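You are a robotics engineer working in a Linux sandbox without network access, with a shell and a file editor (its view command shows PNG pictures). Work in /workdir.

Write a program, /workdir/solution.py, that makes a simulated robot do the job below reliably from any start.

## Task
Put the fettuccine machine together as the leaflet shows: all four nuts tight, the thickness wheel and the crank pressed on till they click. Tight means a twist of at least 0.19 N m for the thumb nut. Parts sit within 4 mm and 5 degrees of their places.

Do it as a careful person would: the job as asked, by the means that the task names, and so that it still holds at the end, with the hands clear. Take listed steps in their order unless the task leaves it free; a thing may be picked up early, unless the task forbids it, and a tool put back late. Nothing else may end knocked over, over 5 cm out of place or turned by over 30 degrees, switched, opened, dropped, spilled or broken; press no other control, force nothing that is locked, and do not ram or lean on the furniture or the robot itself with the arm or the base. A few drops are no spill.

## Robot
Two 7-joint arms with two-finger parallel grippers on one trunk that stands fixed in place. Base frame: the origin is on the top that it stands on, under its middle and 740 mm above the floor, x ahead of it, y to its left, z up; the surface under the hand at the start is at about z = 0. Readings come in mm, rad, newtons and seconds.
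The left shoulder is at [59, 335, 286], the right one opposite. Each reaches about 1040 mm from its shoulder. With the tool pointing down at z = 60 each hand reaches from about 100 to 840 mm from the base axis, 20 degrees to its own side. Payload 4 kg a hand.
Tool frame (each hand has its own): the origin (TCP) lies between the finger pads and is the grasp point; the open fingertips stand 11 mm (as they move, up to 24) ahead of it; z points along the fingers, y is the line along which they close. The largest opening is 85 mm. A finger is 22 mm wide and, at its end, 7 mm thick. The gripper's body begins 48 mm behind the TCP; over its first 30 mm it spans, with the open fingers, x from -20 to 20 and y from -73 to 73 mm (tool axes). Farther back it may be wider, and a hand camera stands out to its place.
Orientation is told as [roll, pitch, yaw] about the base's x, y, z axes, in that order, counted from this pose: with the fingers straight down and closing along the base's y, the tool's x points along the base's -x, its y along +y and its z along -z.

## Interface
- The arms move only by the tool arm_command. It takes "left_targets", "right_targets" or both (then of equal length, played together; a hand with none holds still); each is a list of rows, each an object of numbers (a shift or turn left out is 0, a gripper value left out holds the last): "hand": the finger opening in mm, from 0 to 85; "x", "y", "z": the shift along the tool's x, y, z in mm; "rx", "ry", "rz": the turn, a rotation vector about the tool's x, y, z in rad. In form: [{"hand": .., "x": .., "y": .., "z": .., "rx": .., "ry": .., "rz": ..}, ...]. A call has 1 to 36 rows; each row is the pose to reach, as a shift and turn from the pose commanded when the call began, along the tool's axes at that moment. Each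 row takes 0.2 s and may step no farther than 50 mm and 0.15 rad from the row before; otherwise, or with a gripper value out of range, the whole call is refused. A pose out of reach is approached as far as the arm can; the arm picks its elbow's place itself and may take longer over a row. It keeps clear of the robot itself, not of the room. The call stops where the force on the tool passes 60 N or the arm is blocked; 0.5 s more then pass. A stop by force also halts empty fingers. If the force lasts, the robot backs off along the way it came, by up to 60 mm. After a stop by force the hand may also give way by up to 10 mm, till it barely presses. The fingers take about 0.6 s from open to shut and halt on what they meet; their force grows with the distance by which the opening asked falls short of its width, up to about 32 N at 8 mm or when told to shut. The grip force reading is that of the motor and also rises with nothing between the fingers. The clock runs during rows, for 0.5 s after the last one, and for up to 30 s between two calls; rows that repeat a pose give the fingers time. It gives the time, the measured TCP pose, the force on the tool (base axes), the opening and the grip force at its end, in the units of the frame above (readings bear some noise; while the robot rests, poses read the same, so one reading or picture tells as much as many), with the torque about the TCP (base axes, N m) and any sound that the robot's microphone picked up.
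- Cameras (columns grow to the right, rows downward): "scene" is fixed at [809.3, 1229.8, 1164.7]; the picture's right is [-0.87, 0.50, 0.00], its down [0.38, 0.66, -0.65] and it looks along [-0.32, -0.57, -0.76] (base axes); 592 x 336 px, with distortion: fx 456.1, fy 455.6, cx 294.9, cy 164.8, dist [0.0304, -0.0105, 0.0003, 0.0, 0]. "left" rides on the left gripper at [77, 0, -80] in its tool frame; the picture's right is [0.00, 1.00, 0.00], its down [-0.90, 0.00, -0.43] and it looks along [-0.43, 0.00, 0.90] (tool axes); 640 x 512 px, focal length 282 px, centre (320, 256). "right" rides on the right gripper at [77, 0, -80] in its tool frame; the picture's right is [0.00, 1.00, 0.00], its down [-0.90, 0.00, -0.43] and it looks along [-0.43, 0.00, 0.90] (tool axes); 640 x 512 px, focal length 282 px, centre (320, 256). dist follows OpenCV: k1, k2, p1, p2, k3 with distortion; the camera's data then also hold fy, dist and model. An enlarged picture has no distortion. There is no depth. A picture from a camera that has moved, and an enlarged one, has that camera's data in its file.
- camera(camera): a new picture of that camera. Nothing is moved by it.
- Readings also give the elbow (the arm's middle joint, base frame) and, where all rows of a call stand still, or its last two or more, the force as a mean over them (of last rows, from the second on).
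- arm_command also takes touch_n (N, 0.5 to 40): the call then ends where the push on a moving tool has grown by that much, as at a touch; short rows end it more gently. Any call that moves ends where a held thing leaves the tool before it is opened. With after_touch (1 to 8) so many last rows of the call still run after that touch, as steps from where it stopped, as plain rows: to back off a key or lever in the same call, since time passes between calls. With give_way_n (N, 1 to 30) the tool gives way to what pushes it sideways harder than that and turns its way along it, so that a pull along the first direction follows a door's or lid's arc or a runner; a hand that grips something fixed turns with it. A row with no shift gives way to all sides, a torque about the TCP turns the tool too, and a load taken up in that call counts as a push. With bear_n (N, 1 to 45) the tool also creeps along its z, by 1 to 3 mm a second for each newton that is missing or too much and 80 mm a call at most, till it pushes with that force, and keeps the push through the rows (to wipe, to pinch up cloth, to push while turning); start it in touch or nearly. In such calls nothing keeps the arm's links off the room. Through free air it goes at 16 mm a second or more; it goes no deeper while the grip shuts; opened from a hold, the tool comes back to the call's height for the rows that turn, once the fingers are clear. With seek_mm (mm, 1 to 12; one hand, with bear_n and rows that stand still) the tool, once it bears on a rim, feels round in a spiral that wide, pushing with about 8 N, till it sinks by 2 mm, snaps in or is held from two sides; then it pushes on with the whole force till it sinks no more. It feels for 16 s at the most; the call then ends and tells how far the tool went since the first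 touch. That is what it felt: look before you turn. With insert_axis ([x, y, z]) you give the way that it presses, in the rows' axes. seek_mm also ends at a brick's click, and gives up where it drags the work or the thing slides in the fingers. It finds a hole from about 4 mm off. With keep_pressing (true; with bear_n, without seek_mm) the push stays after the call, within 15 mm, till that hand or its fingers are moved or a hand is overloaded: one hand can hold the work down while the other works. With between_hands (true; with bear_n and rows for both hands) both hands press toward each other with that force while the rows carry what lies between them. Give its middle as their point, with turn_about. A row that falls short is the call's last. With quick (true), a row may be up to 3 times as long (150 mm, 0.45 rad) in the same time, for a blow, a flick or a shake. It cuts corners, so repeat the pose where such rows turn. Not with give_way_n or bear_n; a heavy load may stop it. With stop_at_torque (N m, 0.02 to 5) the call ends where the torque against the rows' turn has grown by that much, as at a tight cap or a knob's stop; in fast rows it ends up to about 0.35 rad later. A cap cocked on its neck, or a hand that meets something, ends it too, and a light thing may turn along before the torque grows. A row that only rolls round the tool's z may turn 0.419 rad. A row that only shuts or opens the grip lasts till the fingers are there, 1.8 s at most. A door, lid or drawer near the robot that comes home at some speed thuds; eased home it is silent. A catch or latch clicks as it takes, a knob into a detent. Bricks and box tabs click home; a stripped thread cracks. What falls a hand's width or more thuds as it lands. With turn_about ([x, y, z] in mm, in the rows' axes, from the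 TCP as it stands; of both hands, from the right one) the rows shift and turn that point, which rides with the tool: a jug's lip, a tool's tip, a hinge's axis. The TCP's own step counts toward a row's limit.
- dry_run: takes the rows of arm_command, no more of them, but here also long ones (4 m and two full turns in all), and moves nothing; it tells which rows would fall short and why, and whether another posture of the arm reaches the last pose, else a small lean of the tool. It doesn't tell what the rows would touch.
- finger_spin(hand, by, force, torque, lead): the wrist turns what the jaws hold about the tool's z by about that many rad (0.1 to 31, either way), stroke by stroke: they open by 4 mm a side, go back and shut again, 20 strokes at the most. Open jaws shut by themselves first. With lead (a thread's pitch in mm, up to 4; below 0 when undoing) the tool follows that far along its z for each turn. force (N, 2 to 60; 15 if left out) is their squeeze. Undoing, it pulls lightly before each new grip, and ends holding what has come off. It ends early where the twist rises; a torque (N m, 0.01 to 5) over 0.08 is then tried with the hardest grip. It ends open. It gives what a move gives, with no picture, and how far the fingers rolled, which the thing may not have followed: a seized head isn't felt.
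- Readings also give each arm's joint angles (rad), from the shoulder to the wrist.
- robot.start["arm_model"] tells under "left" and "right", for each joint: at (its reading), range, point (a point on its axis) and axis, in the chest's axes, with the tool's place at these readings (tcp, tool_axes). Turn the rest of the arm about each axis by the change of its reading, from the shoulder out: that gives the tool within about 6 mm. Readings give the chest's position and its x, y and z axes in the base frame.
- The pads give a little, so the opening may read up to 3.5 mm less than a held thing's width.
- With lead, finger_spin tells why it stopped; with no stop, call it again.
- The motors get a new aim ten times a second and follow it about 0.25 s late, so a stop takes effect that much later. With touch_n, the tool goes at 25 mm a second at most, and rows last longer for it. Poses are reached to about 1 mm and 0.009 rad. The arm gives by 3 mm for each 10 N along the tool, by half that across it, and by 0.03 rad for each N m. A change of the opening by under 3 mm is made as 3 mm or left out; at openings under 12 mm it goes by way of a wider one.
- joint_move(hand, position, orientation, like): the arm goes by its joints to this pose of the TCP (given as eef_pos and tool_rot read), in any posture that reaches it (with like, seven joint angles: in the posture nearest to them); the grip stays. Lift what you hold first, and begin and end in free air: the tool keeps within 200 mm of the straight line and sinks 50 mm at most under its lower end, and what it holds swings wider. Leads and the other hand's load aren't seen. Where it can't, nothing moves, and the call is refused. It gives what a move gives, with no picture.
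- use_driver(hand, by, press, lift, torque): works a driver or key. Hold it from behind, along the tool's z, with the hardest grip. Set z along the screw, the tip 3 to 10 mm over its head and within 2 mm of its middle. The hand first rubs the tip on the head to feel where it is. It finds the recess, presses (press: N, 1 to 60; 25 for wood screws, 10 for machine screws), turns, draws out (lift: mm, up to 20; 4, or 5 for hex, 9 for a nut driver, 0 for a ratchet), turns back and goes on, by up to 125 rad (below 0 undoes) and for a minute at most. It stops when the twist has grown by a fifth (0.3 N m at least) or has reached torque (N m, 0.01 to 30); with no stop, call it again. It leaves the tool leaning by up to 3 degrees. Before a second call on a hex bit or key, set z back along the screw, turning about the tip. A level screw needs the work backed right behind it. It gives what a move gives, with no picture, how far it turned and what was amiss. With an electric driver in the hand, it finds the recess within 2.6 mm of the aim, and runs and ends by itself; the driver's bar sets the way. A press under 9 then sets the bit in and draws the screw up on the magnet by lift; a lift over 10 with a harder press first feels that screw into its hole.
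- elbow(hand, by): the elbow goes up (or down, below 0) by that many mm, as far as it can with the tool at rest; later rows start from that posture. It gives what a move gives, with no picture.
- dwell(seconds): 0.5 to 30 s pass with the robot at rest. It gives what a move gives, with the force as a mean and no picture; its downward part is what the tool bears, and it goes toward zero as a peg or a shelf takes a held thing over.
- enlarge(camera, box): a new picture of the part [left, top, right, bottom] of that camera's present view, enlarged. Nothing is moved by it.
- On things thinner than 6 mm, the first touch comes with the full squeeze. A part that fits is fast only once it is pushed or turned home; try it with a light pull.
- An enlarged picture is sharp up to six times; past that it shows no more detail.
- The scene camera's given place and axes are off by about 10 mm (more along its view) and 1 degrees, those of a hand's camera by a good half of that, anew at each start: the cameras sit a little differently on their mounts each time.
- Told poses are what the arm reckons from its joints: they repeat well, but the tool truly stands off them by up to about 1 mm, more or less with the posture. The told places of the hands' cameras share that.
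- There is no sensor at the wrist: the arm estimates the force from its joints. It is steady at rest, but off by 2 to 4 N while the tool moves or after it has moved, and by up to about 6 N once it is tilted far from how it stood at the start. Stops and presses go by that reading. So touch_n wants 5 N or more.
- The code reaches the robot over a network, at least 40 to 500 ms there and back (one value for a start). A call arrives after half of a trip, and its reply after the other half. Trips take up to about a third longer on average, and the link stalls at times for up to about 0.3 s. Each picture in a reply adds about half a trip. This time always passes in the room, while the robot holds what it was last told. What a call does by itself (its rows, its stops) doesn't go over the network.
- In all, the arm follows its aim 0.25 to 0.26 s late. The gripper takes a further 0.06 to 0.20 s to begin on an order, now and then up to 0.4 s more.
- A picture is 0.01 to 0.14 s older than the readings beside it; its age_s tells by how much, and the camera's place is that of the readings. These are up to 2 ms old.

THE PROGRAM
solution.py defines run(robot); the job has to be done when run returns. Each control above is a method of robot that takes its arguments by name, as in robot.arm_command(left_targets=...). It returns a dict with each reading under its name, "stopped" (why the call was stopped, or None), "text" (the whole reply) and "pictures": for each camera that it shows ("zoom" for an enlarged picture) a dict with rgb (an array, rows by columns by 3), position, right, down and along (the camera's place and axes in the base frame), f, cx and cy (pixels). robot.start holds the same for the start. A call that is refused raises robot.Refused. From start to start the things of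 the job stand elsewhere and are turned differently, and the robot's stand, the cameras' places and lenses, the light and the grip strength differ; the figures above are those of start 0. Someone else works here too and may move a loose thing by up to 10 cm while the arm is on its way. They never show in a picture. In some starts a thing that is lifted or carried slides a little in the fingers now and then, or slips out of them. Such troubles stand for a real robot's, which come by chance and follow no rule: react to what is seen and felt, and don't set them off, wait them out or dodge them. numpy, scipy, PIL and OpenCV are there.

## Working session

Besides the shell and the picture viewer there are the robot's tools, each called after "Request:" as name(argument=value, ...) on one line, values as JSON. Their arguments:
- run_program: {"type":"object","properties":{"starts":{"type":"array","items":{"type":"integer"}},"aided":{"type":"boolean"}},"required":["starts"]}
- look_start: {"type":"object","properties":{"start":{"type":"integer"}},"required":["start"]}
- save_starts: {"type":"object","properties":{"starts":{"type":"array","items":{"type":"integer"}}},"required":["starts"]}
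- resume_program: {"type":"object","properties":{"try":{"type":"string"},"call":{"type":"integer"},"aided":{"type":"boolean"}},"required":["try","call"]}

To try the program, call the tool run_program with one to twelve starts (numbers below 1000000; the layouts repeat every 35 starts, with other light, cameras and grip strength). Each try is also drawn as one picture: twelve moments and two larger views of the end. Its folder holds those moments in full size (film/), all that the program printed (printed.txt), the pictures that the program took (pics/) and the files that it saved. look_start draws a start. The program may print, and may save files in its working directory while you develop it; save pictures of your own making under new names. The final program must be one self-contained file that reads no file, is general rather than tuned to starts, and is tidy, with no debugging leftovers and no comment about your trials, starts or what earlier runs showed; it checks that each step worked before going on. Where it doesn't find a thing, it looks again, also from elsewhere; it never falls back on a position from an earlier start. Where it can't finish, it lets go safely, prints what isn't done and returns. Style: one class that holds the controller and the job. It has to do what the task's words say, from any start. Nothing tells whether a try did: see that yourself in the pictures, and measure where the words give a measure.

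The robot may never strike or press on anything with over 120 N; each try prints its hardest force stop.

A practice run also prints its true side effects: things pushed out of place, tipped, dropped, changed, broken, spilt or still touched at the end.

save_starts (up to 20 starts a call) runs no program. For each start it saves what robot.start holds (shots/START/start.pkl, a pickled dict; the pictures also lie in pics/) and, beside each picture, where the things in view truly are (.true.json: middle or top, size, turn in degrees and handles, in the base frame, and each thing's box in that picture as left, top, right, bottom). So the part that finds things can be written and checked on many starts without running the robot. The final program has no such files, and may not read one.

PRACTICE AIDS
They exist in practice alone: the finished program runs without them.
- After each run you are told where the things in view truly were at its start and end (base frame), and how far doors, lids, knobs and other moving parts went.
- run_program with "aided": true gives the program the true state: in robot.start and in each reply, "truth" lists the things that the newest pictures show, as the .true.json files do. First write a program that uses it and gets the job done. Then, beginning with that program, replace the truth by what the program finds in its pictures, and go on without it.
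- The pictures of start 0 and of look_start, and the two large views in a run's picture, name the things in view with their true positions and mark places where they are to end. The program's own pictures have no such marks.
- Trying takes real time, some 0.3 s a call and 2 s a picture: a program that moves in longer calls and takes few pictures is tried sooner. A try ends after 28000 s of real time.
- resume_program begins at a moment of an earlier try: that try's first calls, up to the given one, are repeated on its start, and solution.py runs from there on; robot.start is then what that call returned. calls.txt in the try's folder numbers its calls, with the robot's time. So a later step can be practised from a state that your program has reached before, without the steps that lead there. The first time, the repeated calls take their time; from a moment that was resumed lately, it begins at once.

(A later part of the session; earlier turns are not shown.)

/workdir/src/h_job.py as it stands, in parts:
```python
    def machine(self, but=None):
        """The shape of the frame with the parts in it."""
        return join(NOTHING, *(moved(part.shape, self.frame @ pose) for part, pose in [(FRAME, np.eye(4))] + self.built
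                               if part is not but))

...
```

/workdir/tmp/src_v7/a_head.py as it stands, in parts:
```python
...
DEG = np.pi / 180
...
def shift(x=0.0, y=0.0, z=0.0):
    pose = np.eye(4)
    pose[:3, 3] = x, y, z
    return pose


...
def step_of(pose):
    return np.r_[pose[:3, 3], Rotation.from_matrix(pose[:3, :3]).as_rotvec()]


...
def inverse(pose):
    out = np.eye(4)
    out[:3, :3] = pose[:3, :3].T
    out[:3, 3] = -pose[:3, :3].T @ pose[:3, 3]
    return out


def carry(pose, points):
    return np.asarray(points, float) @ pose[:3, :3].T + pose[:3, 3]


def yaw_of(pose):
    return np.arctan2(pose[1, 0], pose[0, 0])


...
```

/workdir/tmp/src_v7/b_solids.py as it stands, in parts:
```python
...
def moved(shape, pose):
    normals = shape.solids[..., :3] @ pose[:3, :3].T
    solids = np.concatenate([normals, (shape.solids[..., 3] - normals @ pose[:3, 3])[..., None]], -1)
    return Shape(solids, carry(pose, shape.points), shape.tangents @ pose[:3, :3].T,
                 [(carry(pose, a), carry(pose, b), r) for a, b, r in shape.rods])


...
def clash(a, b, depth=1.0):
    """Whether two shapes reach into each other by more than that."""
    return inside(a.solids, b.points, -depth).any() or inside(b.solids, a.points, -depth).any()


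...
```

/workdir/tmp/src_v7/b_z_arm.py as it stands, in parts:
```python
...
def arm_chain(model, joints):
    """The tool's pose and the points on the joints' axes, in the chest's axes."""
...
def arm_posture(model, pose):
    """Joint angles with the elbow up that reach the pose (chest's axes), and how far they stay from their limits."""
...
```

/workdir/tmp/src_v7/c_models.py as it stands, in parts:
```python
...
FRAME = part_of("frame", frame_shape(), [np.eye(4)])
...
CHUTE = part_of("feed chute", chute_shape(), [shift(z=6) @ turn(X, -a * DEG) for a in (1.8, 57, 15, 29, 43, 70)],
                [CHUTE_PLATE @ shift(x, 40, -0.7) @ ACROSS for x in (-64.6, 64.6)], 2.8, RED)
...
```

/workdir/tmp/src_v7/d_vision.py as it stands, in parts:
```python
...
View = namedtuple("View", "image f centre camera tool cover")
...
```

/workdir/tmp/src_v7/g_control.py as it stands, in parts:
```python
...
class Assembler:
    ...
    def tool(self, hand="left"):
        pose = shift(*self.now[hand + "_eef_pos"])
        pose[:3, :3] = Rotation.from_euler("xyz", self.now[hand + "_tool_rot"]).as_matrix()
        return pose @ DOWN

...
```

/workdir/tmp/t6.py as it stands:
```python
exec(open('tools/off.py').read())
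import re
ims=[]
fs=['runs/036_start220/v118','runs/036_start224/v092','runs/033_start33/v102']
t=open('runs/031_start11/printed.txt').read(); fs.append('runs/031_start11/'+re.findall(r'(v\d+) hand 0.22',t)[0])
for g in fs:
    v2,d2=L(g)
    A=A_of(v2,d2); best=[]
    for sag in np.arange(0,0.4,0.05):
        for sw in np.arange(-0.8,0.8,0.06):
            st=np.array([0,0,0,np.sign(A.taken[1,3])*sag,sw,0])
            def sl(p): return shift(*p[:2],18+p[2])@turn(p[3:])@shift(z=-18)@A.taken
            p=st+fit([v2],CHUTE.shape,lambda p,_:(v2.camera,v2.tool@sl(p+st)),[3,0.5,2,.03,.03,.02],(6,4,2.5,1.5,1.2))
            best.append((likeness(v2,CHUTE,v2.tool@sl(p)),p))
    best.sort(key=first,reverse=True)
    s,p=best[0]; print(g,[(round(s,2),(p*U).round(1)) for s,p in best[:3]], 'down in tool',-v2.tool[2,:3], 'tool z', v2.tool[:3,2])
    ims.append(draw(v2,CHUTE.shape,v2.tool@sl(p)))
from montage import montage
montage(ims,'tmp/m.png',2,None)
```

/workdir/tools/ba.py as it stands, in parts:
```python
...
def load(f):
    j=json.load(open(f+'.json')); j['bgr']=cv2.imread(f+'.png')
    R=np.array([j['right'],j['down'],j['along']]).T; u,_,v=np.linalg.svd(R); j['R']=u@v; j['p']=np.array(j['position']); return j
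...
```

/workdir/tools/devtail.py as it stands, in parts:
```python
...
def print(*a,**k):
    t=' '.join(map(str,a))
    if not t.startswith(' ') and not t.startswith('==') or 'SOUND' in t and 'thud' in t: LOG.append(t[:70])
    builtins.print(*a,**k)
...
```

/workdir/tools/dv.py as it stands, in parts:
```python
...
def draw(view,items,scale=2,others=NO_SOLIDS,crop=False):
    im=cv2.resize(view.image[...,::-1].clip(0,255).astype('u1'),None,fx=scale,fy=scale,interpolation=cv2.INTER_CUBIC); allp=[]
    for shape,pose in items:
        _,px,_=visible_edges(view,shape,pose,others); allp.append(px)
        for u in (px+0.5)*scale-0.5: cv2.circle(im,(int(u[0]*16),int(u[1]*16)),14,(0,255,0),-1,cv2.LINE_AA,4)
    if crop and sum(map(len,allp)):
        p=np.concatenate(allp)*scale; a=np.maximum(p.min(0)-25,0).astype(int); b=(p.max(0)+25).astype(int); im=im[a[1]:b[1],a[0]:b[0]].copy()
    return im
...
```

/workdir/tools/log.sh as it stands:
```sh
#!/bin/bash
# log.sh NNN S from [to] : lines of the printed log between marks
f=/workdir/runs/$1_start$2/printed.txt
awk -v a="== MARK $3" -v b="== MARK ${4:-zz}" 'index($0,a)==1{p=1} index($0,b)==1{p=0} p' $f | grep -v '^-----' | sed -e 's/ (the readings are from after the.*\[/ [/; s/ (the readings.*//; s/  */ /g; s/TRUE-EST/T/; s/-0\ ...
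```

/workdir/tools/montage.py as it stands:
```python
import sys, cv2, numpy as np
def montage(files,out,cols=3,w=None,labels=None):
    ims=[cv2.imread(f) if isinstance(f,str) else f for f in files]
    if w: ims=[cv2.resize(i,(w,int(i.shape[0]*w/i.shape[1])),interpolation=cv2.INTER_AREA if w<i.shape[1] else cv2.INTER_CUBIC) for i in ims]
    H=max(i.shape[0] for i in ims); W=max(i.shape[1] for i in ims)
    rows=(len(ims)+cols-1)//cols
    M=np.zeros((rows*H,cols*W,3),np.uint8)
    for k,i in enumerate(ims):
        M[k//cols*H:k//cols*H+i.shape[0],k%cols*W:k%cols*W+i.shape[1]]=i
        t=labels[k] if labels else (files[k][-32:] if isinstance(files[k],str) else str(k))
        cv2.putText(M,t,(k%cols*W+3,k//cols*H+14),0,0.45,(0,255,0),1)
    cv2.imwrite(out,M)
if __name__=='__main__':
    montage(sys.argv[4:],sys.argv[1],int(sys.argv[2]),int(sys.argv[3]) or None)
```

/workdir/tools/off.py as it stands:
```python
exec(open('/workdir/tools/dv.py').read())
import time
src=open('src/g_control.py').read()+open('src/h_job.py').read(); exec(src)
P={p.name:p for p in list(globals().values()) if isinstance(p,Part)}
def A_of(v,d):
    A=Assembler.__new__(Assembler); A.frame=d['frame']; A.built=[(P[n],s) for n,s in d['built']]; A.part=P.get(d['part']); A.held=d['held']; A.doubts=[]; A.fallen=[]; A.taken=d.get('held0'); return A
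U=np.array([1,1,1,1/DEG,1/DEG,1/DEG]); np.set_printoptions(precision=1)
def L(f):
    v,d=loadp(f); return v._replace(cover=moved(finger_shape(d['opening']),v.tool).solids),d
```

```bash
cd /workdir; sed -i 's/draw(v2,CHUTE.shape,v2.tool@sl(p))/draw(v2,[(CHUTE.shape,v2.tool@sl(p))],1)/' tmp/t6.py; python3 tmp/t6.py 2>&1 | sed 's/np.float64//g; s/array//g'
```

```text
runs/036_start220/v118 [((0.68), ([  0.3,  -0.1,   2.4,  -5.6, -33.4,   0.3])), ((0.67), ([  0.4,  -0.1,   2.2,  -5.7, -33.7,   0.3])), ((0.67), ([  0.1,  -0.2,   2.2,  -5.7, -33.1,   0.3]))] down in tool [ 0.7 -0.   0.7] tool z [-0.7 -0.1 -0.7]
runs/036_start224/v092 [((0.59), ([  1.2,  -0.1,   1.7,  -4.7, -35.4,   0. ])), ((0.59), ([  1. ,  -0.1,   1.7,  -4.7, -35. ,  -0. ])), ((0.55), ([  1.4,  -0. ,   1.3,  -4.9, -35.6,   0. ]))] down in tool [0.7 0.  0.7] tool z [-0.7 -0.  -0.7]
runs/033_start33/v102 [((0.59), ([  0.2,   0.2,   1.6, -18.6, -28. ,   1.2])), ((0.57), ([  0.5,  -0.1,   1.1, -19. , -28.4,   1.3])), ((0.56), ([  0.4,  -0.1,   1.2, -19. , -27.9,   1.1]))] down in tool [0.7 0.  0.7] tool z [-0.7 -0.1 -0.7]
runs/031_start11/v082 [((0.59), ([  2.2,  -0.1,   1.6,  -4.2, -36.3,   0.3])), ((0.58), ([  1.9,  -0.2,   1.6,  -4.1, -35.8,   0.4])), ((0.57), ([  2.5,  -0.1,   1.3,  -4.4, -36.6,   0.3]))] down in tool [0.7 0.  0.7] tool z [-0.7 -0.1 -0.7]
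```

```bash
cd /workdir; cat src/b_z_arm.py | sed -n '20,60p'; cat runs/036_start220/pics/000_left.json | head -c 600; ls runs/036_start220/pics | tail -3; grep -n "start.pkl" tools/*.py tmp/*.py | head -3
```

```text
                          ([(2, -43), (13, -42), (19 - half, -80 - tip), (6 - half, -80 - tip)], 20),
                          ([(20, -50), (33, -48), (66 - half, -80 - tip), (50 - half, -80 - tip)], 14)):
        parts += [prism([(side * (half + y), tip + z) for y, z in outline], -wide, wide, 0) for side in (-1, 1)]
    return join(*parts)


WRIST = join(box((65, 100), (-14, 14), (-110, -74)), box((-55, 0), (-25, 25), (-130, -90)),
             box((-45, 78), (-49, 49), (-190, -135)))


def arm_chain(model, joints):
    """The tool's pose and the points on the joints' axes, in the chest's axes."""
    pose, points = np.eye(4), []
    for angle, at, point, axis in zip(joints, model["at"], model["point"], model["axis"]):
        points.append(carry(pose, point))
        joint = turn(unit(np.array(axis)), angle - at)
        joint[:3, 3] = point - joint[:3, :3] @ point
        pose = pose @ joint
    tool = shift(*model["tcp"])
    tool[:3, :3] = np.transpose(model["tool_axes"])
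    return pose @ tool, np.array(points)


def arm_posture(model, pose):
    """Joint angles with the elbow up that reach the pose (chest's axes), and how far they stay from their limits."""
    wrist = carry(pose, [0, 0, -309]) - model["point"][1]
    bearing = np.arctan2(wrist[1], wrist[0])
    guess = np.array([bearing * model["axis"][0][2], 0.3, 0, 1.7, 0, 1.1, 0])
    twist = step_of(inverse(arm_chain(model, guess)[0]) @ pose)
    guess[6] = wrap(twist[5] * np.sign(np.dot(model["axis"][6], model["tool_axes"][2])))

    def miss(joints):
        return np.r_[step_of(inverse(pose) @ arm_chain(model, joints)[0]) * [1, 1, 1, 300, 300, 300], 3 * joints[2]]

    solution = least_squares(miss, guess, method="lm", xtol=1e-4, ftol=1e-4, max_nfev=250)
    joints = wrap(solution.x)
    low, high = np.transpose(model["range"])
    spare = min((joints - low).min(), (high - joints).min())
    return joints, spare if np.linalg.norm(solution.fun[:6]) < 1 else -1.0

{"position": [300.2, 501.4, 409.2], "right": [-0.0006, 1.0, 0.0023], "down": [0.9027, -0.0005, 0.4303], "along": [0.4303, 0.0023, -0.9027], "f": 281.6, "cx": 320.0, "cy": 256.0, "age_s": 0.045}990_zoom.png
996_zoom.json
996_zoom.png
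```

```bash
cd /workdir; cat > tmp/t7.py <<'E'
exec(open('tools/off.py').read())
import re
np.set_printoptions(precision=1,suppress=True,linewidth=200)
S=pickle.load(open('shots/0/start.pkl','rb')); M=S['arm_model']['left']; chest=shift(*S['chest position'])
print(np.array(M['range']).round(2).tolist())
for run in sorted(glob.glob('runs/03[1236]_start*')):
    fs=sorted(glob.glob(run+'/v*.pkl'))
    for k,f in enumerate(fs[:-1]):
        if 'grips_true' not in f: continue
        d2=pickle.load(open(fs[k+1],'rb')); d=pickle.load(open(f,'rb'))
        if d2['part']!='feed chute' or 'aim' not in fs[k+1]: continue
        t0=View(*d['view']).tool.copy(); t0[2,3]=250; t1=View(*d2['view']).tool
        q0,e0=arm_posture(M,inverse(chest)@t0); q1,e1=arm_posture(M,inverse(chest)@t1)
        A=A_of(None,d2); mach=A.machine(); low=1e9; hit=[]; xm=0
        for t in np.linspace(0,1,41):
            T=chest@arm_chain(M,q0+t*(q1-q0))[0]; body=moved(CHUTE.shape,T@d2['held0'])
            z=body.points[:,2].min()
            if z<low: low,at=z,T[:3,3]
            if clash(body,mach,0): hit.append(round(t,2))
        txt=open(run+'/printed.txt').read()
        n=int(f.split('/v')[1][:3])
        h=re.findall(r'v%03d hand.*'%(n+1),txt)[0][5:15]
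        print(run[5:].ljust(12),t0[:2,3].round(),h,'dq',q1-q0,'low %.0f'%low,at.round(),'ease %.2f %.2f'%(e0,e1),hit[:3])
E
python3 tmp/t7.py
```

```text
[[-3.05, 3.05], [-2.2, 2.2], [-3.05, 3.05], [0.03, 2.53], [-3.05, 3.05], [-2.04, 2.04], [-3.05, 3.05]]
031_start11  [ 156. -105.] hand 0.22  dq [-0.8 -0.2  0.   0.4  0.4  0.1  0.6] low 166 [260.  64. 244.] ease 0.51 0.43 []
031_start13  [270. 660.] hand 0.77  dq [ 1.3  0.2  0.  -0.1  0.3  0.6 -1.4] low 122 [322. 406. 227.] ease 0.64 0.40 [np.float64(0.62), np.float64(0.65), np.float64(0.68)]
031_start21  [189. -28.] hand 0.78  dq [-0.7 -0.2  0.   0.3  0.4  0.   0.6] low 166 [271. 128. 244.] ease 0.43 0.40 []
031_start24  [131. -21.] hand 0.68  dq [-0.9 -0.1  0.   0.2  0.4  0.1  0.6] low 165 [248. 132. 243.] ease 0.52 0.42 []
031_start30  [ 133. -101.] hand 0.82  dq [-0.8 -0.2  0.   0.3  0.4  0.1  0.7] low 164 [249.  67. 242.] ease 0.56 0.42 []
031_start32  [147. -49.] hand 0.76  dq [-1.4  0.2  0.  -0.  -0.3  0.6  1.5] low 159 [277. 212. 233.] ease 0.69 0.40 []
031_start34  [208. -54.] hand 0.73  dq [-0.7 -0.2  0.   0.4  0.4  0.   0.6] low 166 [278. 111. 245.] ease 0.45 0.41 []
031_start6   [ 142. -139.] hand 0.78  dq [-0.7 -0.2  0.   0.4  0.4  0.1  0.7] low 164 [255.  29. 242.] ease 0.49 0.39 []
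031_start9   [225. -54.] hand 0.68  dq [-0.7 -0.3  0.   0.5  0.4 -0.1  0.5] low 168 [291. 111. 246.] ease 0.35 0.40 []
032_start1   [128. -60.] hand 0.72  dq [-1.5  0.1  0.   0.  -0.4  0.5  1.7] low 160 [278. 210. 234.] ease 0.76 0.40 []
032_start10  [132. -54.] hand 0.70  dq [-0.9 -0.2  0.   0.3  0.4  0.1  0.7] low 164 [257. 112. 242.] ease 0.49 0.41 []
032_start12  [174. -70.] hand 0.71  dq [-1.3  0.1  0.   0.1 -0.4  0.5  1.6] low 160 [290. 214. 234.] ease 0.81 0.39 []
032_start14  [78. 76.] hand 0.67  dq [-2.1  0.4  0.  -0.3 -0.2  0.5  2.1] low 127 [271. 276. 244.] ease 0.40 0.42 []
032_start15  [169. -13.] hand 0.81  dq [-1.6  0.3  0.  -0.2 -0.7  0.6  1.7] low 158 [266. 243. 230.] ease 0.47 0.42 []
032_start16  [264. -58.] hand 0.81  dq [-0.7 -0.3  0.   0.5  0.4 -0.   0.6] low 167 [308. 125. 245.] ease 0.42 0.42 []
032_start17  [138. -67.] hand 0.72  dq [-1.5  0.1  0.   0.1 -0.5  0.4  1.4] low 160 [276. 195. 234.] ease 0.81 0.42 []
032_start18  [234. -31.] hand 0.79  dq [-0.7 -0.2  0.   0.5  0.3 -0.1  0.5] low 169 [292. 137. 247.] ease 0.33 0.40 []
032_start19  [200. -68.] hand 0.78  dq [-0.9 -0.1  0.   0.3  0.2  0.3  0.8] low 162 [286. 147. 239.] ease 0.68 0.41 []
032_start2   [124. -62.] hand 0.79  dq [-1.5  0.1  0.   0.1 -0.4  0.5  1.6] low 160 [279. 218. 233.] ease 0.75 0.42 []
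032_start22  [147. -96.] hand 0.80  dq [-0.8 -0.2  0.   0.4  0.4  0.1  0.7] low 165 [262.  74. 243.] ease 0.45 0.39 []
032_start8   [226. -41.] hand 0.80  dq [-0.7 -0.2  0.   0.4  0.4  0.   0.6] low 166 [286. 122. 244.] ease 0.42 0.40 []
033_start0   [240. -48.] hand 0.73  dq [-0.7 -0.2  0.   0.5  0.3 -0.   0.5] low 168 [294. 119. 246.] ease 0.40 0.42 []
033_start20  [180. -87.] hand 0.78  dq [-0.8 -0.3  0.   0.5  0.4 -0.   0.6] low 167 [281.  93. 245.] ease 0.35 0.39 []
033_start23  [222. -43.] hand 0.76  dq [-0.7 -0.3  0.   0.5  0.3 -0.1  0.5] low 170 [290. 125. 248.] ease 0.31 0.41 []
033_start25  [232. -59.] hand 0.72  dq [-0.7 -0.2  0.   0.5  0.4 -0.   0.6] low 167 [293. 117. 245.] ease 0.37 0.40 []
033_start27  [198. -97.] hand 0.78  dq [-0.7 -0.3  0.   0.5  0.3 -0.1  0.5] low 168 [281.  71. 247.] ease 0.32 0.39 []
033_start28  [242. -59.] hand 0.73  dq [-0.6 -0.3  0.   0.5  0.4 -0.   0.6] low 167 [295. 108. 245.] ease 0.38 0.40 []
033_start29  [231. -41.] hand 0.64  dq [-0.6 -0.2  0.   0.4  0.4  0.   0.6] low 166 [289. 130. 244.] ease 0.40 0.40 []
033_start31  [226. -25.] hand 0.77  dq [-0.7 -0.2  0.   0.4  0.4  0.   0.5] low 167 [286. 132. 245.] ease 0.40 0.40 []
033_start33  [249. -53.] hand 0.18  dq [-0.7 -0.3  0.   0.5  0.3 -0.1  0.5] low 169 [297. 124. 247.] ease 0.36 0.43 []
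033_start4   [196. -83.] hand 0.79  dq [-0.7 -0.3  0.   0.5  0.3 -0.1  0.6] low 168 [283.  87. 247.] ease 0.34 0.40 []
036_start211 [217. -44.] hand 0.76  dq [-0.8 -0.2  0.   0.4  0.4 -0.   0.6] low 168 [291. 132. 245.] ease 0.37 0.41 []
036_start212 [235. -59.] hand 0.81  dq [-0.7 -0.3  0.   0.5  0.4 -0.   0.6] low 167 [294. 122. 245.] ease 0.41 0.42 []
036_start218 [224. -40.] hand 0.75  dq [-0.7 -0.2  0.   0.4  0.5  0.   0.7] low 165 [293. 140. 242.] ease 0.42 0.40 []
036_start220 [135. -53.] hand 0.28  dq [-0.9 -0.2  0.   0.3  0.4  0.1  0.6] low 166 [255. 113. 243.] ease 0.51 0.42 []
036_start222 [244. -49.] hand 0.75  dq [-0.6 -0.2  0.   0.5  0.4 -0.   0.6] low 167 [294. 119. 244.] ease 0.39 0.40 []
036_start223 [269. 659.] hand 0.66  dq [ 1.3  0.2  0.  -0.1  0.3  0.7 -1.4] low 123 [323. 406. 227.] ease 0.64 0.40 [np.float64(0.62), np.float64(0.65), np.float64(0.68)]
036_start224 [149. -52.] hand 0.20  dq [-0.9 -0.1  0.   0.3  0.5  0.1  0.7] low 164 [262. 126. 241.] ease 0.53 0.42 []
036_start225 [238. -18.] hand 0.75  dq [-0.8 -0.3  0.   0.5  0.3 -0.1  0.4] low 171 [297. 176. 249.] ease 0.30 0.42 []
036_start226 [259. -80.] hand 0.77  dq [-0.6 -0.3  0.   0.5  0.4  0.   0.6] low 168 [301.  98. 245.] ease 0.43 0.43 []
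036_start227 [225. -68.] hand 0.77  dq [-0.7 -0.2  0.   0.5  0.4  0.   0.6] low 167 [288. 112. 245.] ease 0.42 0.42 []
036_start228 [236. -29.] hand 0.70  dq [-0.7 -0.2  0.   0.5  0.4 -0.1  0.6] low 168 [299. 153. 246.] ease 0.34 0.40 []
036_start229 [225. -38.] hand 0.73  dq [-0.7 -0.2  0.   0.4  0.4  0.   0.6] low 166 [288. 137. 243.] ease 0.45 0.41 []
```

```bash
cd /workdir; cat > tmp/t8.py <<'E'
exec(open('tools/off.py').read())
np.set_printoptions(precision=1,suppress=True,linewidth=200)
ims=[]
for f in ['220/v044','220/v047','220/v056','220/v062','220/v068','224/v043','211/v043']:
    try: v,d=L('runs/036_start'+f)
    except Exception as e: print(f,e); continue
    print(f,d['part'],'taken',step_of(inverse(d['held0']))*U,'tool in frame',step_of(inverse(d['frame'])@v.tool)*U,'frame',d['frame'][:3,3],yaw_of(d['frame'])/DEG, d['opening'])
    ims.append(draw(v,[(FRAME.shape,d['frame'])],1))
from montage import montage
montage(ims[:6],'tmp/m.png',3,None)
E
python3 tmp/t8.py; tools/log.sh 036 220 00 05 | cut -c1-110| head -50; grep -h "feel left.*lower" runs/036_*/printed.txt | awk '{print $4}' | sort -n | tr '\n' ' '
```

```text
220/v044 comb taken [  0.    0.   38.6   0.  180.    0. ] tool in frame [  -0.2  -61.5  171.8   -0.2 -179.8    0.4] frame [328.9 358.7  -0.3] 95.39702324125864 4.0
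220/v047 comb taken [  0.    0.   38.6   0.  180.    0. ] tool in frame [ -1.6 -61.9 175.    0.8 175.8   0.8] frame [328.9 358.6  -0. ] 95.39894473556575 4.0
220/v056 comb taken [  0.    0.   38.6   0.  180.    0. ] tool in frame [   0.6  -61.7  171.6   -0.7 -179.5   -0.8] frame [328.9 358.5   0. ] 95.42681058593186 4.0
220/v062 comb taken [  0.    0.   38.6   0.  180.    0. ] tool in frame [ -0.2 -62.5 171.6   0.7 179.7   0.9] frame [328.7 358.6  -0. ] 95.44139933841406 4.0
220/v068 comb taken [  0.    0.   38.6   0.  180.    0. ] tool in frame [ -0.4 -61.3 172.4   0.3 179.4   0.2] frame [328.8 358.5  -0.2] 95.42137201102867 4.0
224/v043 comb taken [  0.    0.   38.6   0.  180.    0. ] tool in frame [   0.3  -62.2  249.8   -0.1 -179.9   -0. ] frame [333.9 362.   -0.3] 93.15340570521266 4.0
211/v043 None taken [  0.    0.   18.2   0.  180.    0. ] tool in frame [-347.9   70.4  117.   -11.1 -179.4    0.2] frame [338.9 363.   -0.1] 90.3666376235816 14.1
== MARK 00 flour dish call 44 t 135.9
 v009 spot flour dish 0.94 [178.8 713.1 3.8] [0 0 8.5] 
 hover [0 0.1 0.1 0 0 0 ] z 3.9 ['0.94', '0.65']
 v012 hand 0.72 [-1.3 -0.1 -1.5 -0.1 0 0.5] NOM 
 v012 frame True [-2. 0.7 -0.6 -0.1]
 v013 hand 0.61 [-1.5 -0.3 -1.6 0.1 0 0.7] NOM 
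 v014 frame True [ 1.5 -0.9 0.6 0.2]
 v014 inspect flour dish 0.79 [-1.3 0.6 -0.2 0.2 -0.2 -0.2] 
 v015 spot feed chute 0.69 [155.9 10.1 6.7] [-1.5 -1.3 83.6] 
== MARK 01 smooth roller call 87 t 242.9
 v016 spot smooth roller 0.63 [320.3 -9.6 22.8] [0 0 83.7] 
 hover [-0.4 0.7 0 0 0 -0.2] z 22.9 ['0.47', '0.58']
 v019 hand 0.66 [-0.6 0.2 0.9 0 -0.5 0.3] NOM 
 v020 hand 0.67 [-0.5 0.1 0.6 0 -0.5 0.3] NOM 
 v021 frame True [ 1.3 -0.6 -0.4 0 ]
 v021 inspect smooth roller 0.72 [-0.5 0.8 -0.6 0 0.2 0.2] 
== MARK 02 smooth roller call 119 t 310.6
 v022 spot smooth roller 0.61 [226.7 0.5 23.2] [0 0 83.5] 
 hover [0 0.6 -0.8 0 0 -0.1] z 22.4 ['0.59', '0.52']
 v025 hand 0.70 [ 0.3 0.2 0 0 0 0.4] NOM 
 v026 hand 0.64 [0.3 0.2 0.2 0 0.1 0.4] NOM 
 v027 frame True [ 1.4 -0.9 -0.1 0 ]
 v027 inspect smooth roller 0.74 [-0.7 1. -0.7 0 0.1 0.1] 
== MARK 03 short grooved roller call 152 t 379.8
 v028 spot short grooved roller 0.67 [367.3 -15.1 24.2] [ 0 0 -96.5] 
 hover [ 0.1 -0.3 0.4 0 0 -0.1] z 24.6 ['0.65', '0.66']
 v031 hand 0.59 [ 1. 0.4 -0.6 0 -0.1 0.2] NOM 
 v032 hand 0.58 [ 0.9 0.3 -0.2 0 -0.1 0.3] NOM 
 v033 frame True [ 1.7 -0.7 -0.4 0.1]
 v033 inspect short grooved roller 0.67 [ 0.3 0.1 0.5 0 -0.2 0.2] 
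== MARK 04 long grooved roller call 183 t 460.9
 v034 spot long grooved roller 0.56 [274. -4.5 24.3] [ 0 0 83.8] 
 hover [-0.2 1.2 -0.7 0 0 -0.2] z 23.6 ['0.48', '0.69']
 v037 hand 0.61 [-0.8 0.3 -0.3 0 -0.4 0.1] NOM 
 v037 frame True [-1.2 0.7 0.1 0 ]
 v038 hand 0.57 [-0.6 0.4 -0.2 0 -0.4 0.2] NOM 
 v039 frame True [ 1.3 -0.8 -0.1 0.2]
 v039 inspect long grooved roller 0.68 [-0.6 -0.2 0.4 0 0.1 -0.2] 
1.6 1.6 1.6 1.6 1.8 2.0 2.3 2.3 2.5 2.5 4.4 5.5 5.7 7.3 7.9 8.2 8.4 9.6 10.4 
```

```bash
cd /workdir; grep -n "feel left.*lower" runs/036_*/printed.txt | grep -v start220 | cut -c1-110; for s in 211 212 218 222 223 224 225 226 227 228 229; do tools/log.sh 036 $s 05 06 | grep "inspect\|feel\|frame" | cut -c1-80 | tr '\n' '|'; echo; done; python3 tools/montage.py tmp/m.png 3 640 runs/036_start220/v044*.png runs/036_start220/v047*.png runs/036_start220/v069*.png
```

```text
runs/036_start212/printed.txt:81:  [451] feel left 5.7 lower [-0.4, -0.5, 1.1]
runs/036_start218/printed.txt:93:  [499] feel left 1.6 lower [-0.2, 4.0, -0.1]
runs/036_start222/printed.txt:50:  [285] feel left 1.6 lower [4.4, -1.9, -0.1]
runs/036_start222/printed.txt:68:  [369] feel left 2.3 lower [1.0, -3.8, 4.8]
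runs/036_start222/printed.txt:82:  [421] feel left 2.3 lower [0.0, -1.5, 3.9]
runs/036_start222/printed.txt:95:  [474] feel left 2.5 lower [-0.6, -5.1, 4.6]
runs/036_start222/printed.txt:108:  [527] feel left 1.6 lower [-3.1, -4.3, 4.5]
runs/036_start224/printed.txt:64:  [351] feel left 2.0 lower [-1.1, -5.6, 1.2]
runs/036_start224/printed.txt:77:  [404] feel left 4.4 lower [-1.0, -1.5, -1.0]
runs/036_start228/printed.txt:74:  [388] feel left 1.6 lower [2.3, -3.0, 3.1]
runs/036_start228/printed.txt:119:  [596] feel left 7.3 lower [0.8, -0.4, 0.7]
runs/036_start228/printed.txt:132:  [643] feel left 1.8 lower [-2.1, -0.6, -1.3]
 v047 inspect comb 0.58 [0.1 0.2 0.2 0 0.1 0.1] |
 v046 inspect comb 0.65 [ 0.2 0.3 0.3 -0.2 -0.1 0 ] |
 v045 inspect comb 0.64 [-0.3 0.1 0.4 -0.5 0 0.1] |
 v046 inspect comb 0.57 [0 0 0.1 0.1 0.4 0 ] |
 v048 inspect comb 0.63 [ 1.2 0.5 0 0.6 0.2 -0.1] |
 v045 inspect comb 0.66 [ 0.1 0.3 0.2 -0.1 0.1 -0.1] |
 v046 inspect comb 0.64 [0 0.5 0.2 0.1 0 0 ] |
 v045 inspect comb 0.60 [0 -0.1 0.3 0.3 0 0 ] |
 v049 inspect comb 0.69 [ 1.2 0 0.4 -0.2 -0.2 0.1] |
 v054 inspect comb 0.67 [-0.5 0.3 0.1 0.1 0.2 -0.1] |
 v048 inspect comb 0.65 [ 1.2 0.4 0.5 0 -0.1 -0.1] |
```

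View /workdir/tmp/m.png

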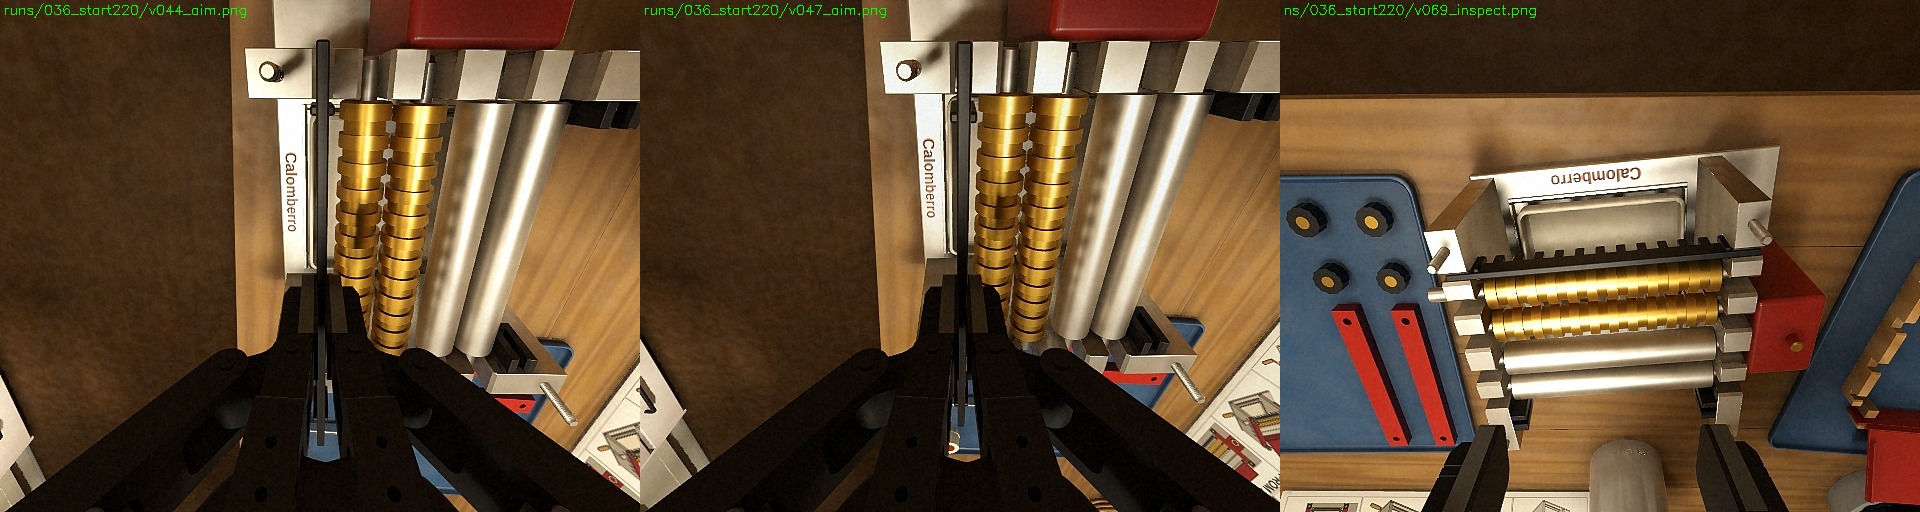

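```bash
cd /workdir; tools/log.sh 036 222 12 13 | cut -c1-130 | head -48; tools/log.sh 036 226 14 | cut -c1-130 | head -14; grep -h "held thing left" runs/036_*/printed.txt | sed 's/the commanded.*\[/[/' | cut -c1-140
```

```text
== MARK 12 thickness wheel call 554 t 1882.7
 v086 spot thickness wheel 0.88 [444.4 870 0.2] [0 0 0.] 
 hover [ 0.2 -0.1 0.9 0 0 0 ] z 1.1 ['0.87', '0.64']
 [572] SOUND ['heard: thud']
 [572] STOP joint_move stopped (left hand): the held thing left the tool; the commanded pose is now the measured one [501.8 341.4 
thickness wheel: it slipped out of the fingers
 v088 found frame [345.3 336.6] 86.0
 v089 spot thickness wheel 0.70 [408.4 366.4 131. ] [69.2 65.2 67.8] 
thickness wheel: the fingers do not get at it
 v090 found frame [345.4 336.6] 86.0
 v091 spot thickness wheel 0.79 [411. 372.7 107.7] [68.8 64.2 67.8] 
thickness wheel: the fingers do not get at it
 v092 found frame [345.3 336.6] 86.0
 v093 spot thickness wheel 0.80 [410.9 372.8 108. ] [68.7 64.1 67.8] 
thickness wheel: the fingers do not get at it
 v094 found frame [345.3 336.3] 86.0
 v095 spot thickness wheel 0.66 [408.5 366.1 131.5] [69.5 65.1 67.5] 
thickness wheel: the fingers do not get at it
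 v096 found frame [345.2 336.6] 86.0
 v097 spot thickness wheel 0.34 [302.3 407.6 153.5] [ 0.2 128.8 125.6] 
 v098 spot thickness wheel 0.04 [310.3 365.5 20.9] [26. 25. 85.2] 
 v099 spot thickness wheel 0.34 [440.7 949.5 17.4] [ 39.9 98.4 103.7] 
 v100 spot thickness wheel 0.58 [409.3 382.6 132.2] [70.5 64.2 66. ] 
 v101 spot thickness wheel 0.61 [299.2 435.3 153.2] [93.1 -3.7 -3.4] 
 v102 spot thickness wheel 0.56 [405.5 430.9 153.9] [89.8 -4.7 -4.7] 
 v103 spot thickness wheel 0.17 [431.6 383.7 13.3] [0 0 0.] 
 v104 spot thickness wheel 0.16 [266.6 280.2 21.1] [ 25.1 -26.5 -90.1] 
 v105 spot thickness wheel 0.81 [472.8 454.9 -0.2] [0 0 0.] 
 hover [0 0.2 0.1 0 0 0 ] z -0.2 ['0.79', '0.66']
 v107 hand 0.60 [ 0 -0.3 -0.5 -0.1 0 0 ] NOM 
 v107 frame True [ 0.4 -1.5 -0.2 0 ]
 v108 hand 0.59 [-0.2 0.1 -0.6 -0.1 0 0 ] NOM 
 v109 frame True [-0.6 1.7 -0.3 -0.5]
 v109 inspect thickness wheel 0.80 [-0.1 -1.6 -0.4 0.4 -0.3 0 ] 
 [685] SOUND ['heard: snap']
 trace 0.0/6 0.1/8 0.2/13 0.3/16 0.3/18 1.2/21 1.2/14 1.1/7 0.2/1
 press True 9 [-0.7, -1.3, 0.9] [-1.2, 0.7, -1.1] opening 0.0 moved [-0.5 0.2 -0.2]
== MARK 14 crank call 601 t 2170.1
 v093 spot crank 0.74 [481.8 647.2 11.6] [69.7 68.7 68.7] 
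 hover [0.3 1.7 1.1 0 0.5 0 ] z 13.2 ['0.73', '0.68']
 [619] SOUND ['heard: thud']
 [619] STOP arm_command stopped in row 9 (left hand): the held thing left the tool; the commanded pose is now the measured one [45
crank: it slipped out of the fingers
 v096 spot crank 0.51 [531.6 592.6 13.5] [ 0.8 126.9 126.9] 
 v097 spot crank 0.58 [488.9 531.6 12.4] [ -30.8 -109.5 109.5] 
 hover [-1.4 -2.6 -0.2 0 0.5 0 ] z 15.0 ['0.40', '0.68']
 v100 hand 0.64 [-0.3 0.2 0 0.1 -0.1 -0.1] NOM 
 v101 hand 0.64 [-0.6 1. -0.3 0.3 -0.2 -0.1] NOM 
 [657] feel left 3.5 set_crank [-2.4, -10.8, -0.1]
 [667] SOUND ['heard: snap']
 trace 1.4/-1 2.9/-1 3.4/-1 4.5/1 4.8/5 4.9/8 5.0/10 5.1/13 5.2/15 6.3/18 6.1/10 6.1/6 5.9/-0
   [309] STOP arm_command stopped in row 5 (left hand): the held thing left the tool; [306.1 600.7  72.8]
   [572] STOP joint_move stopped (left hand): the held thing left the tool; [501.8 341.4 281.8]
   [619] STOP arm_command stopped in row 9 (left hand): the held thing left the tool; [458.9 668.9 230.5]
   [92] STOP arm_command stopped in row 1 (left hand): the held thing left the tool; [413.8 378.5  67.8]
```

```bash
cd /workdir; cat > tmp/t9.py <<'E'
exec(open('tools/off.py').read())
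import collections
np.set_printoptions(precision=1,suppress=True,linewidth=200)
S=pickle.load(open('shots/0/start.pkl','rb')); M=S['arm_model']['left']; chest=shift(*S['chest position'])
R=collections.defaultdict(list)
for run in sorted(glob.glob('runs/036_start*'))+['runs/031_start13','runs/032_start14','runs/032_start15','runs/031_start6']:
    fs=sorted(glob.glob(run+'/v*.pkl'))
    for k,f in enumerate(fs[:-1]):
        if not('grips_true' in f or 'pick' in f) or 'aim' not in fs[k+1]: continue
        d2=pickle.load(open(fs[k+1],'rb')); d=pickle.load(open(f,'rb')); part=P[d2['part']]
        row=[]
        for H in (250,280,320):
            t0=View(*d['view']).tool.copy(); t0[2,3]=H; t1=View(*d2['view']).tool.copy(); t1[2,3]=max(H,t1[2,3])
            q0,e0=arm_posture(M,inverse(chest)@t0); q1,e1=arm_posture(M,inverse(chest)@t1)
            low=1e9
            for t in np.linspace(0,1,13):
                T=chest@arm_chain(M,q0+t*(q1-q0))[0]; p=carry(T@d2['held0'],part.shape.points)
                near=np.abs(carry(inverse(d2['frame']),p)[:,:2]).max(1)<125
                if near.any(): low=min(low,p[near,2].min())
            row+=[low,min(e0,e1)]
        R[part.name].append(row)
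for n,r in R.items():
    r=np.array(r); print(n.ljust(22),len(r),'low',[np.sort(r[:,c])[:4].round().tolist() for c in (0,2,4)],'ease',r[:,1::2].min(0).round(2).tolist())
E
python3 tmp/t9.py
```

```text
flour dish             17 low [[214.0, 215.0, 215.0, 219.0], [244.0, 245.0, 245.0, 249.0], [284.0, 285.0, 286.0, 289.0]] ease [0.41, 0.41, 0.42]
smooth roller          32 low [[217.0, 218.0, 219.0, 219.0], [247.0, 248.0, 249.0, 249.0], [287.0, 288.0, 289.0, 289.0]] ease [0.31, 0.31, 0.21]
short grooved roller   16 low [[219.0, 219.0, 219.0, 219.0], [249.0, 249.0, 249.0, 249.0], [289.0, 289.0, 289.0, 289.0]] ease [0.47, 0.55, 0.51]
long grooved roller    16 low [[219.0, 219.0, 219.0, 219.0], [249.0, 249.0, 249.0, 249.0], [289.0, 289.0, 289.0, 289.0]] ease [0.54, 0.54, 0.54]
comb                   18 low [[211.0, 211.0, 211.0, 211.0], [241.0, 241.0, 241.0, 241.0], [281.0, 281.0, 281.0, 281.0]] ease [0.59, 0.66, 0.67]
bearing bar            33 low [[219.0, 220.0, 220.0, 222.0], [249.0, 250.0, 250.0, 252.0], [289.0, 290.0, 290.0, 292.0]] ease [0.14, 0.14, 0.14]
thumb nut              54 low [[221.0, 221.0, 221.0, 221.0], [251.0, 251.0, 251.0, 251.0], [291.0, 291.0, 291.0, 291.0]] ease [0.29, 0.37, 0.38]
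thickness wheel        16 low [[217.0, 219.0, 219.0, 219.0], [247.0, 249.0, 249.0, 249.0], [287.0, 289.0, 289.0, 289.0]] ease [0.27, -1.0, -1.0]
feed chute             16 low [[126.0, 127.0, 137.0, 158.0], [156.0, 158.0, 166.0, 187.0], [197.0, 199.0, 206.0, 226.0]] ease [0.3, 0.23, 0.13]
crank                  16 low [[208.0, 221.0, 221.0, 221.0], [239.0, 251.0, 251.0, 251.0], [279.0, 291.0, 291.0, 291.0]] ease [0.4, 0.39, 0.37]
```

```bash
cd /workdir; python3 tools/montage.py tmp/m.png 2 800 runs/036_start220/film/11_*.png runs/036_start224/film/11_*.png; grep -n "STOP\|REFUSED" runs/036_start22[04]/printed.txt | grep -v finger_spin | cut -c1-190 | tail; tail -8 runs/036_start224/printed.txt | cut -c1-120
```

```text
runs/036_start220/printed.txt:2:   [8] REFUSED joint_move it found no way there; nothing moved [176.88438950930842, 338.0637669592507, 266.6621446190776] [264.2 353.7 314.9]
runs/036_start220/printed.txt:3:   [10] REFUSED joint_move it found no way there; nothing moved [176.88438950930842, 338.0637669592507, 266.6621446190776] [419.6 338.  306.8]
runs/036_start220/printed.txt:121:   [499] STOP arm_command stopped in row 3 (left hand): it sank and bears again, or is held from two sides; the commanded pose is now th [415.9 278.7 173.3]
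runs/036_start224/printed.txt:79:   [405] STOP arm_command stopped in row 3 (left hand): it sank and bears again, or is held from two sides; the commanded pose is now th [250.4 444.9 174.6]
  v144 spot feed chute 0.29 [186.7 724.    6.8] [-54.4 -54.3  77.5] 
  v145 spot feed chute 0.27 [184.5 723.8   4.3] [-54.2 -54.6  78. ] 
  v146 spot feed chute 0.16 [324.1 430.2  16.8] [  -1.9   84.8 -156.2] 
  v147 spot feed chute 0.32 [204.4 767.1   6.8] [-1.4 -1.4 90.2] 
Stopped: the feed chute is not to be seen where it can be taken.
Not fitted: feed chute, crank
                                                                                                                        
bearing bar: the fingers did not close on it as meant | feed chute: it has turned in the fingers | feed chute: it is no 
```

View /workdir/tmp/m.png

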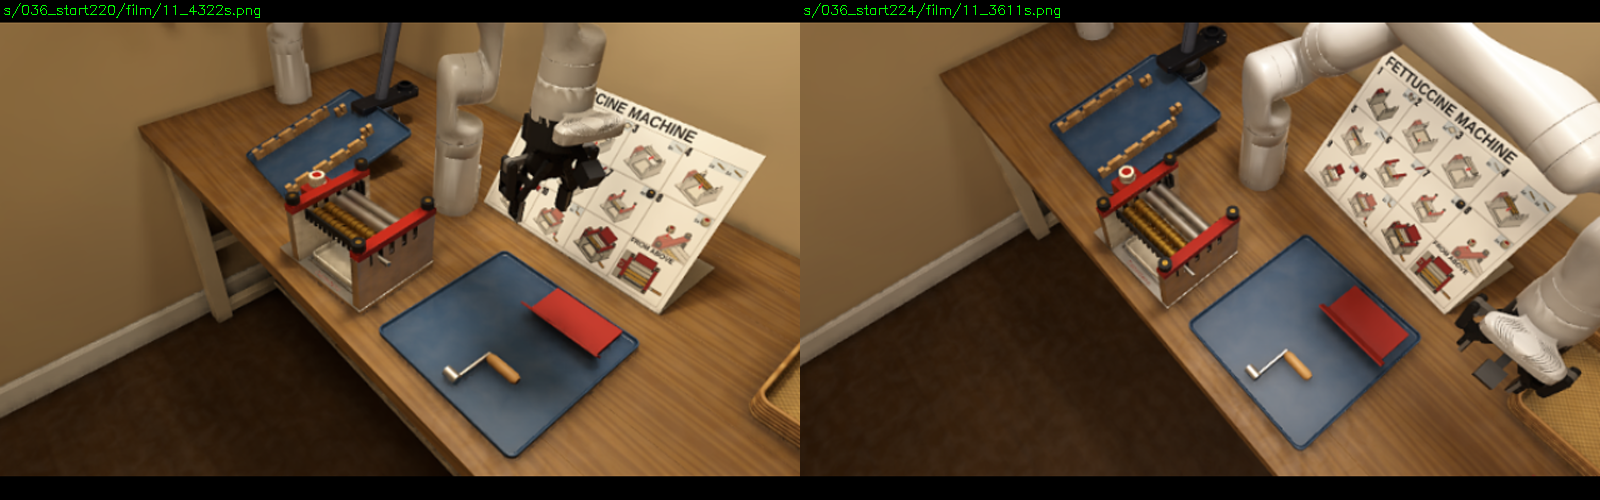

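```bash
cd /workdir; python3 - <<'E'
import cv2,sys,glob
sys.path.insert(0,'tools')
from montage import montage
R='runs/036_start220/'
g=lambda p:cv2.imread(glob.glob(p)[0])
a=g(R+'film/08_*');b=g(R+'film/09_*'); print(a.shape)
h,w=a.shape[:2]
c=lambda i:cv2.resize(i[:int(h*.5),int(w*.27):int(w*.62)],(640,512),interpolation=cv2.INTER_CUBIC)
montage([c(a),c(b),g(R+'v135*.png'),g(R+'v150*.png'),g('runs/036_start224/v092*.png'),g('runs/036_start211/v092*.png')],'tmp/m.png',3,None,['220 before','220 after','220 v135','220 v150','224 aim','211 aim'])
E
```

```text
(400, 640, 3)
```

View /workdir/tmp/m.png

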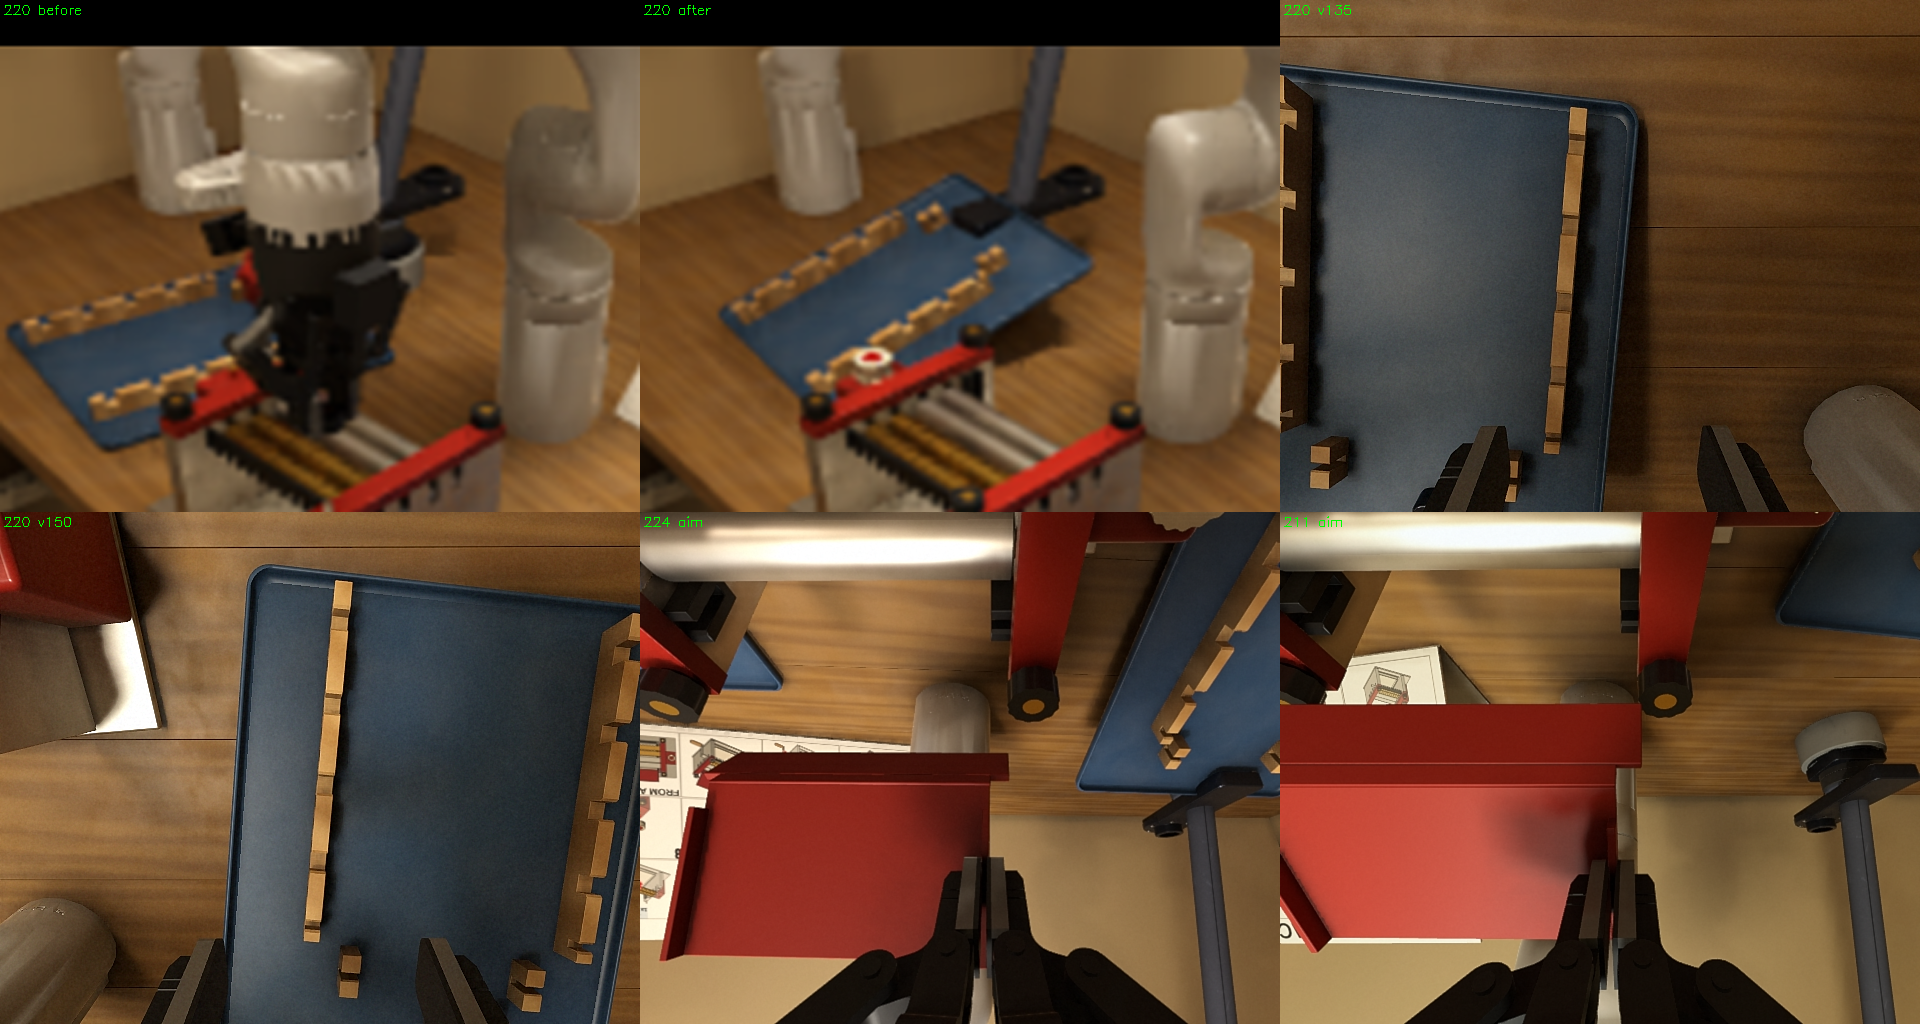

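```bash
cd /workdir; python3 tools/montage.py tmp/m.png 4 480 runs/033_start33/v101*.png runs/033_start33/v102*.png runs/033_start33/film/01_*.png runs/033_start33/film/11_*.png runs/031_start11/v081*.png runs/031_start11/v082*.png runs/031_start11/film/01_*.png runs/031_start11/film/11_*.png
```

```text
(no output)
```

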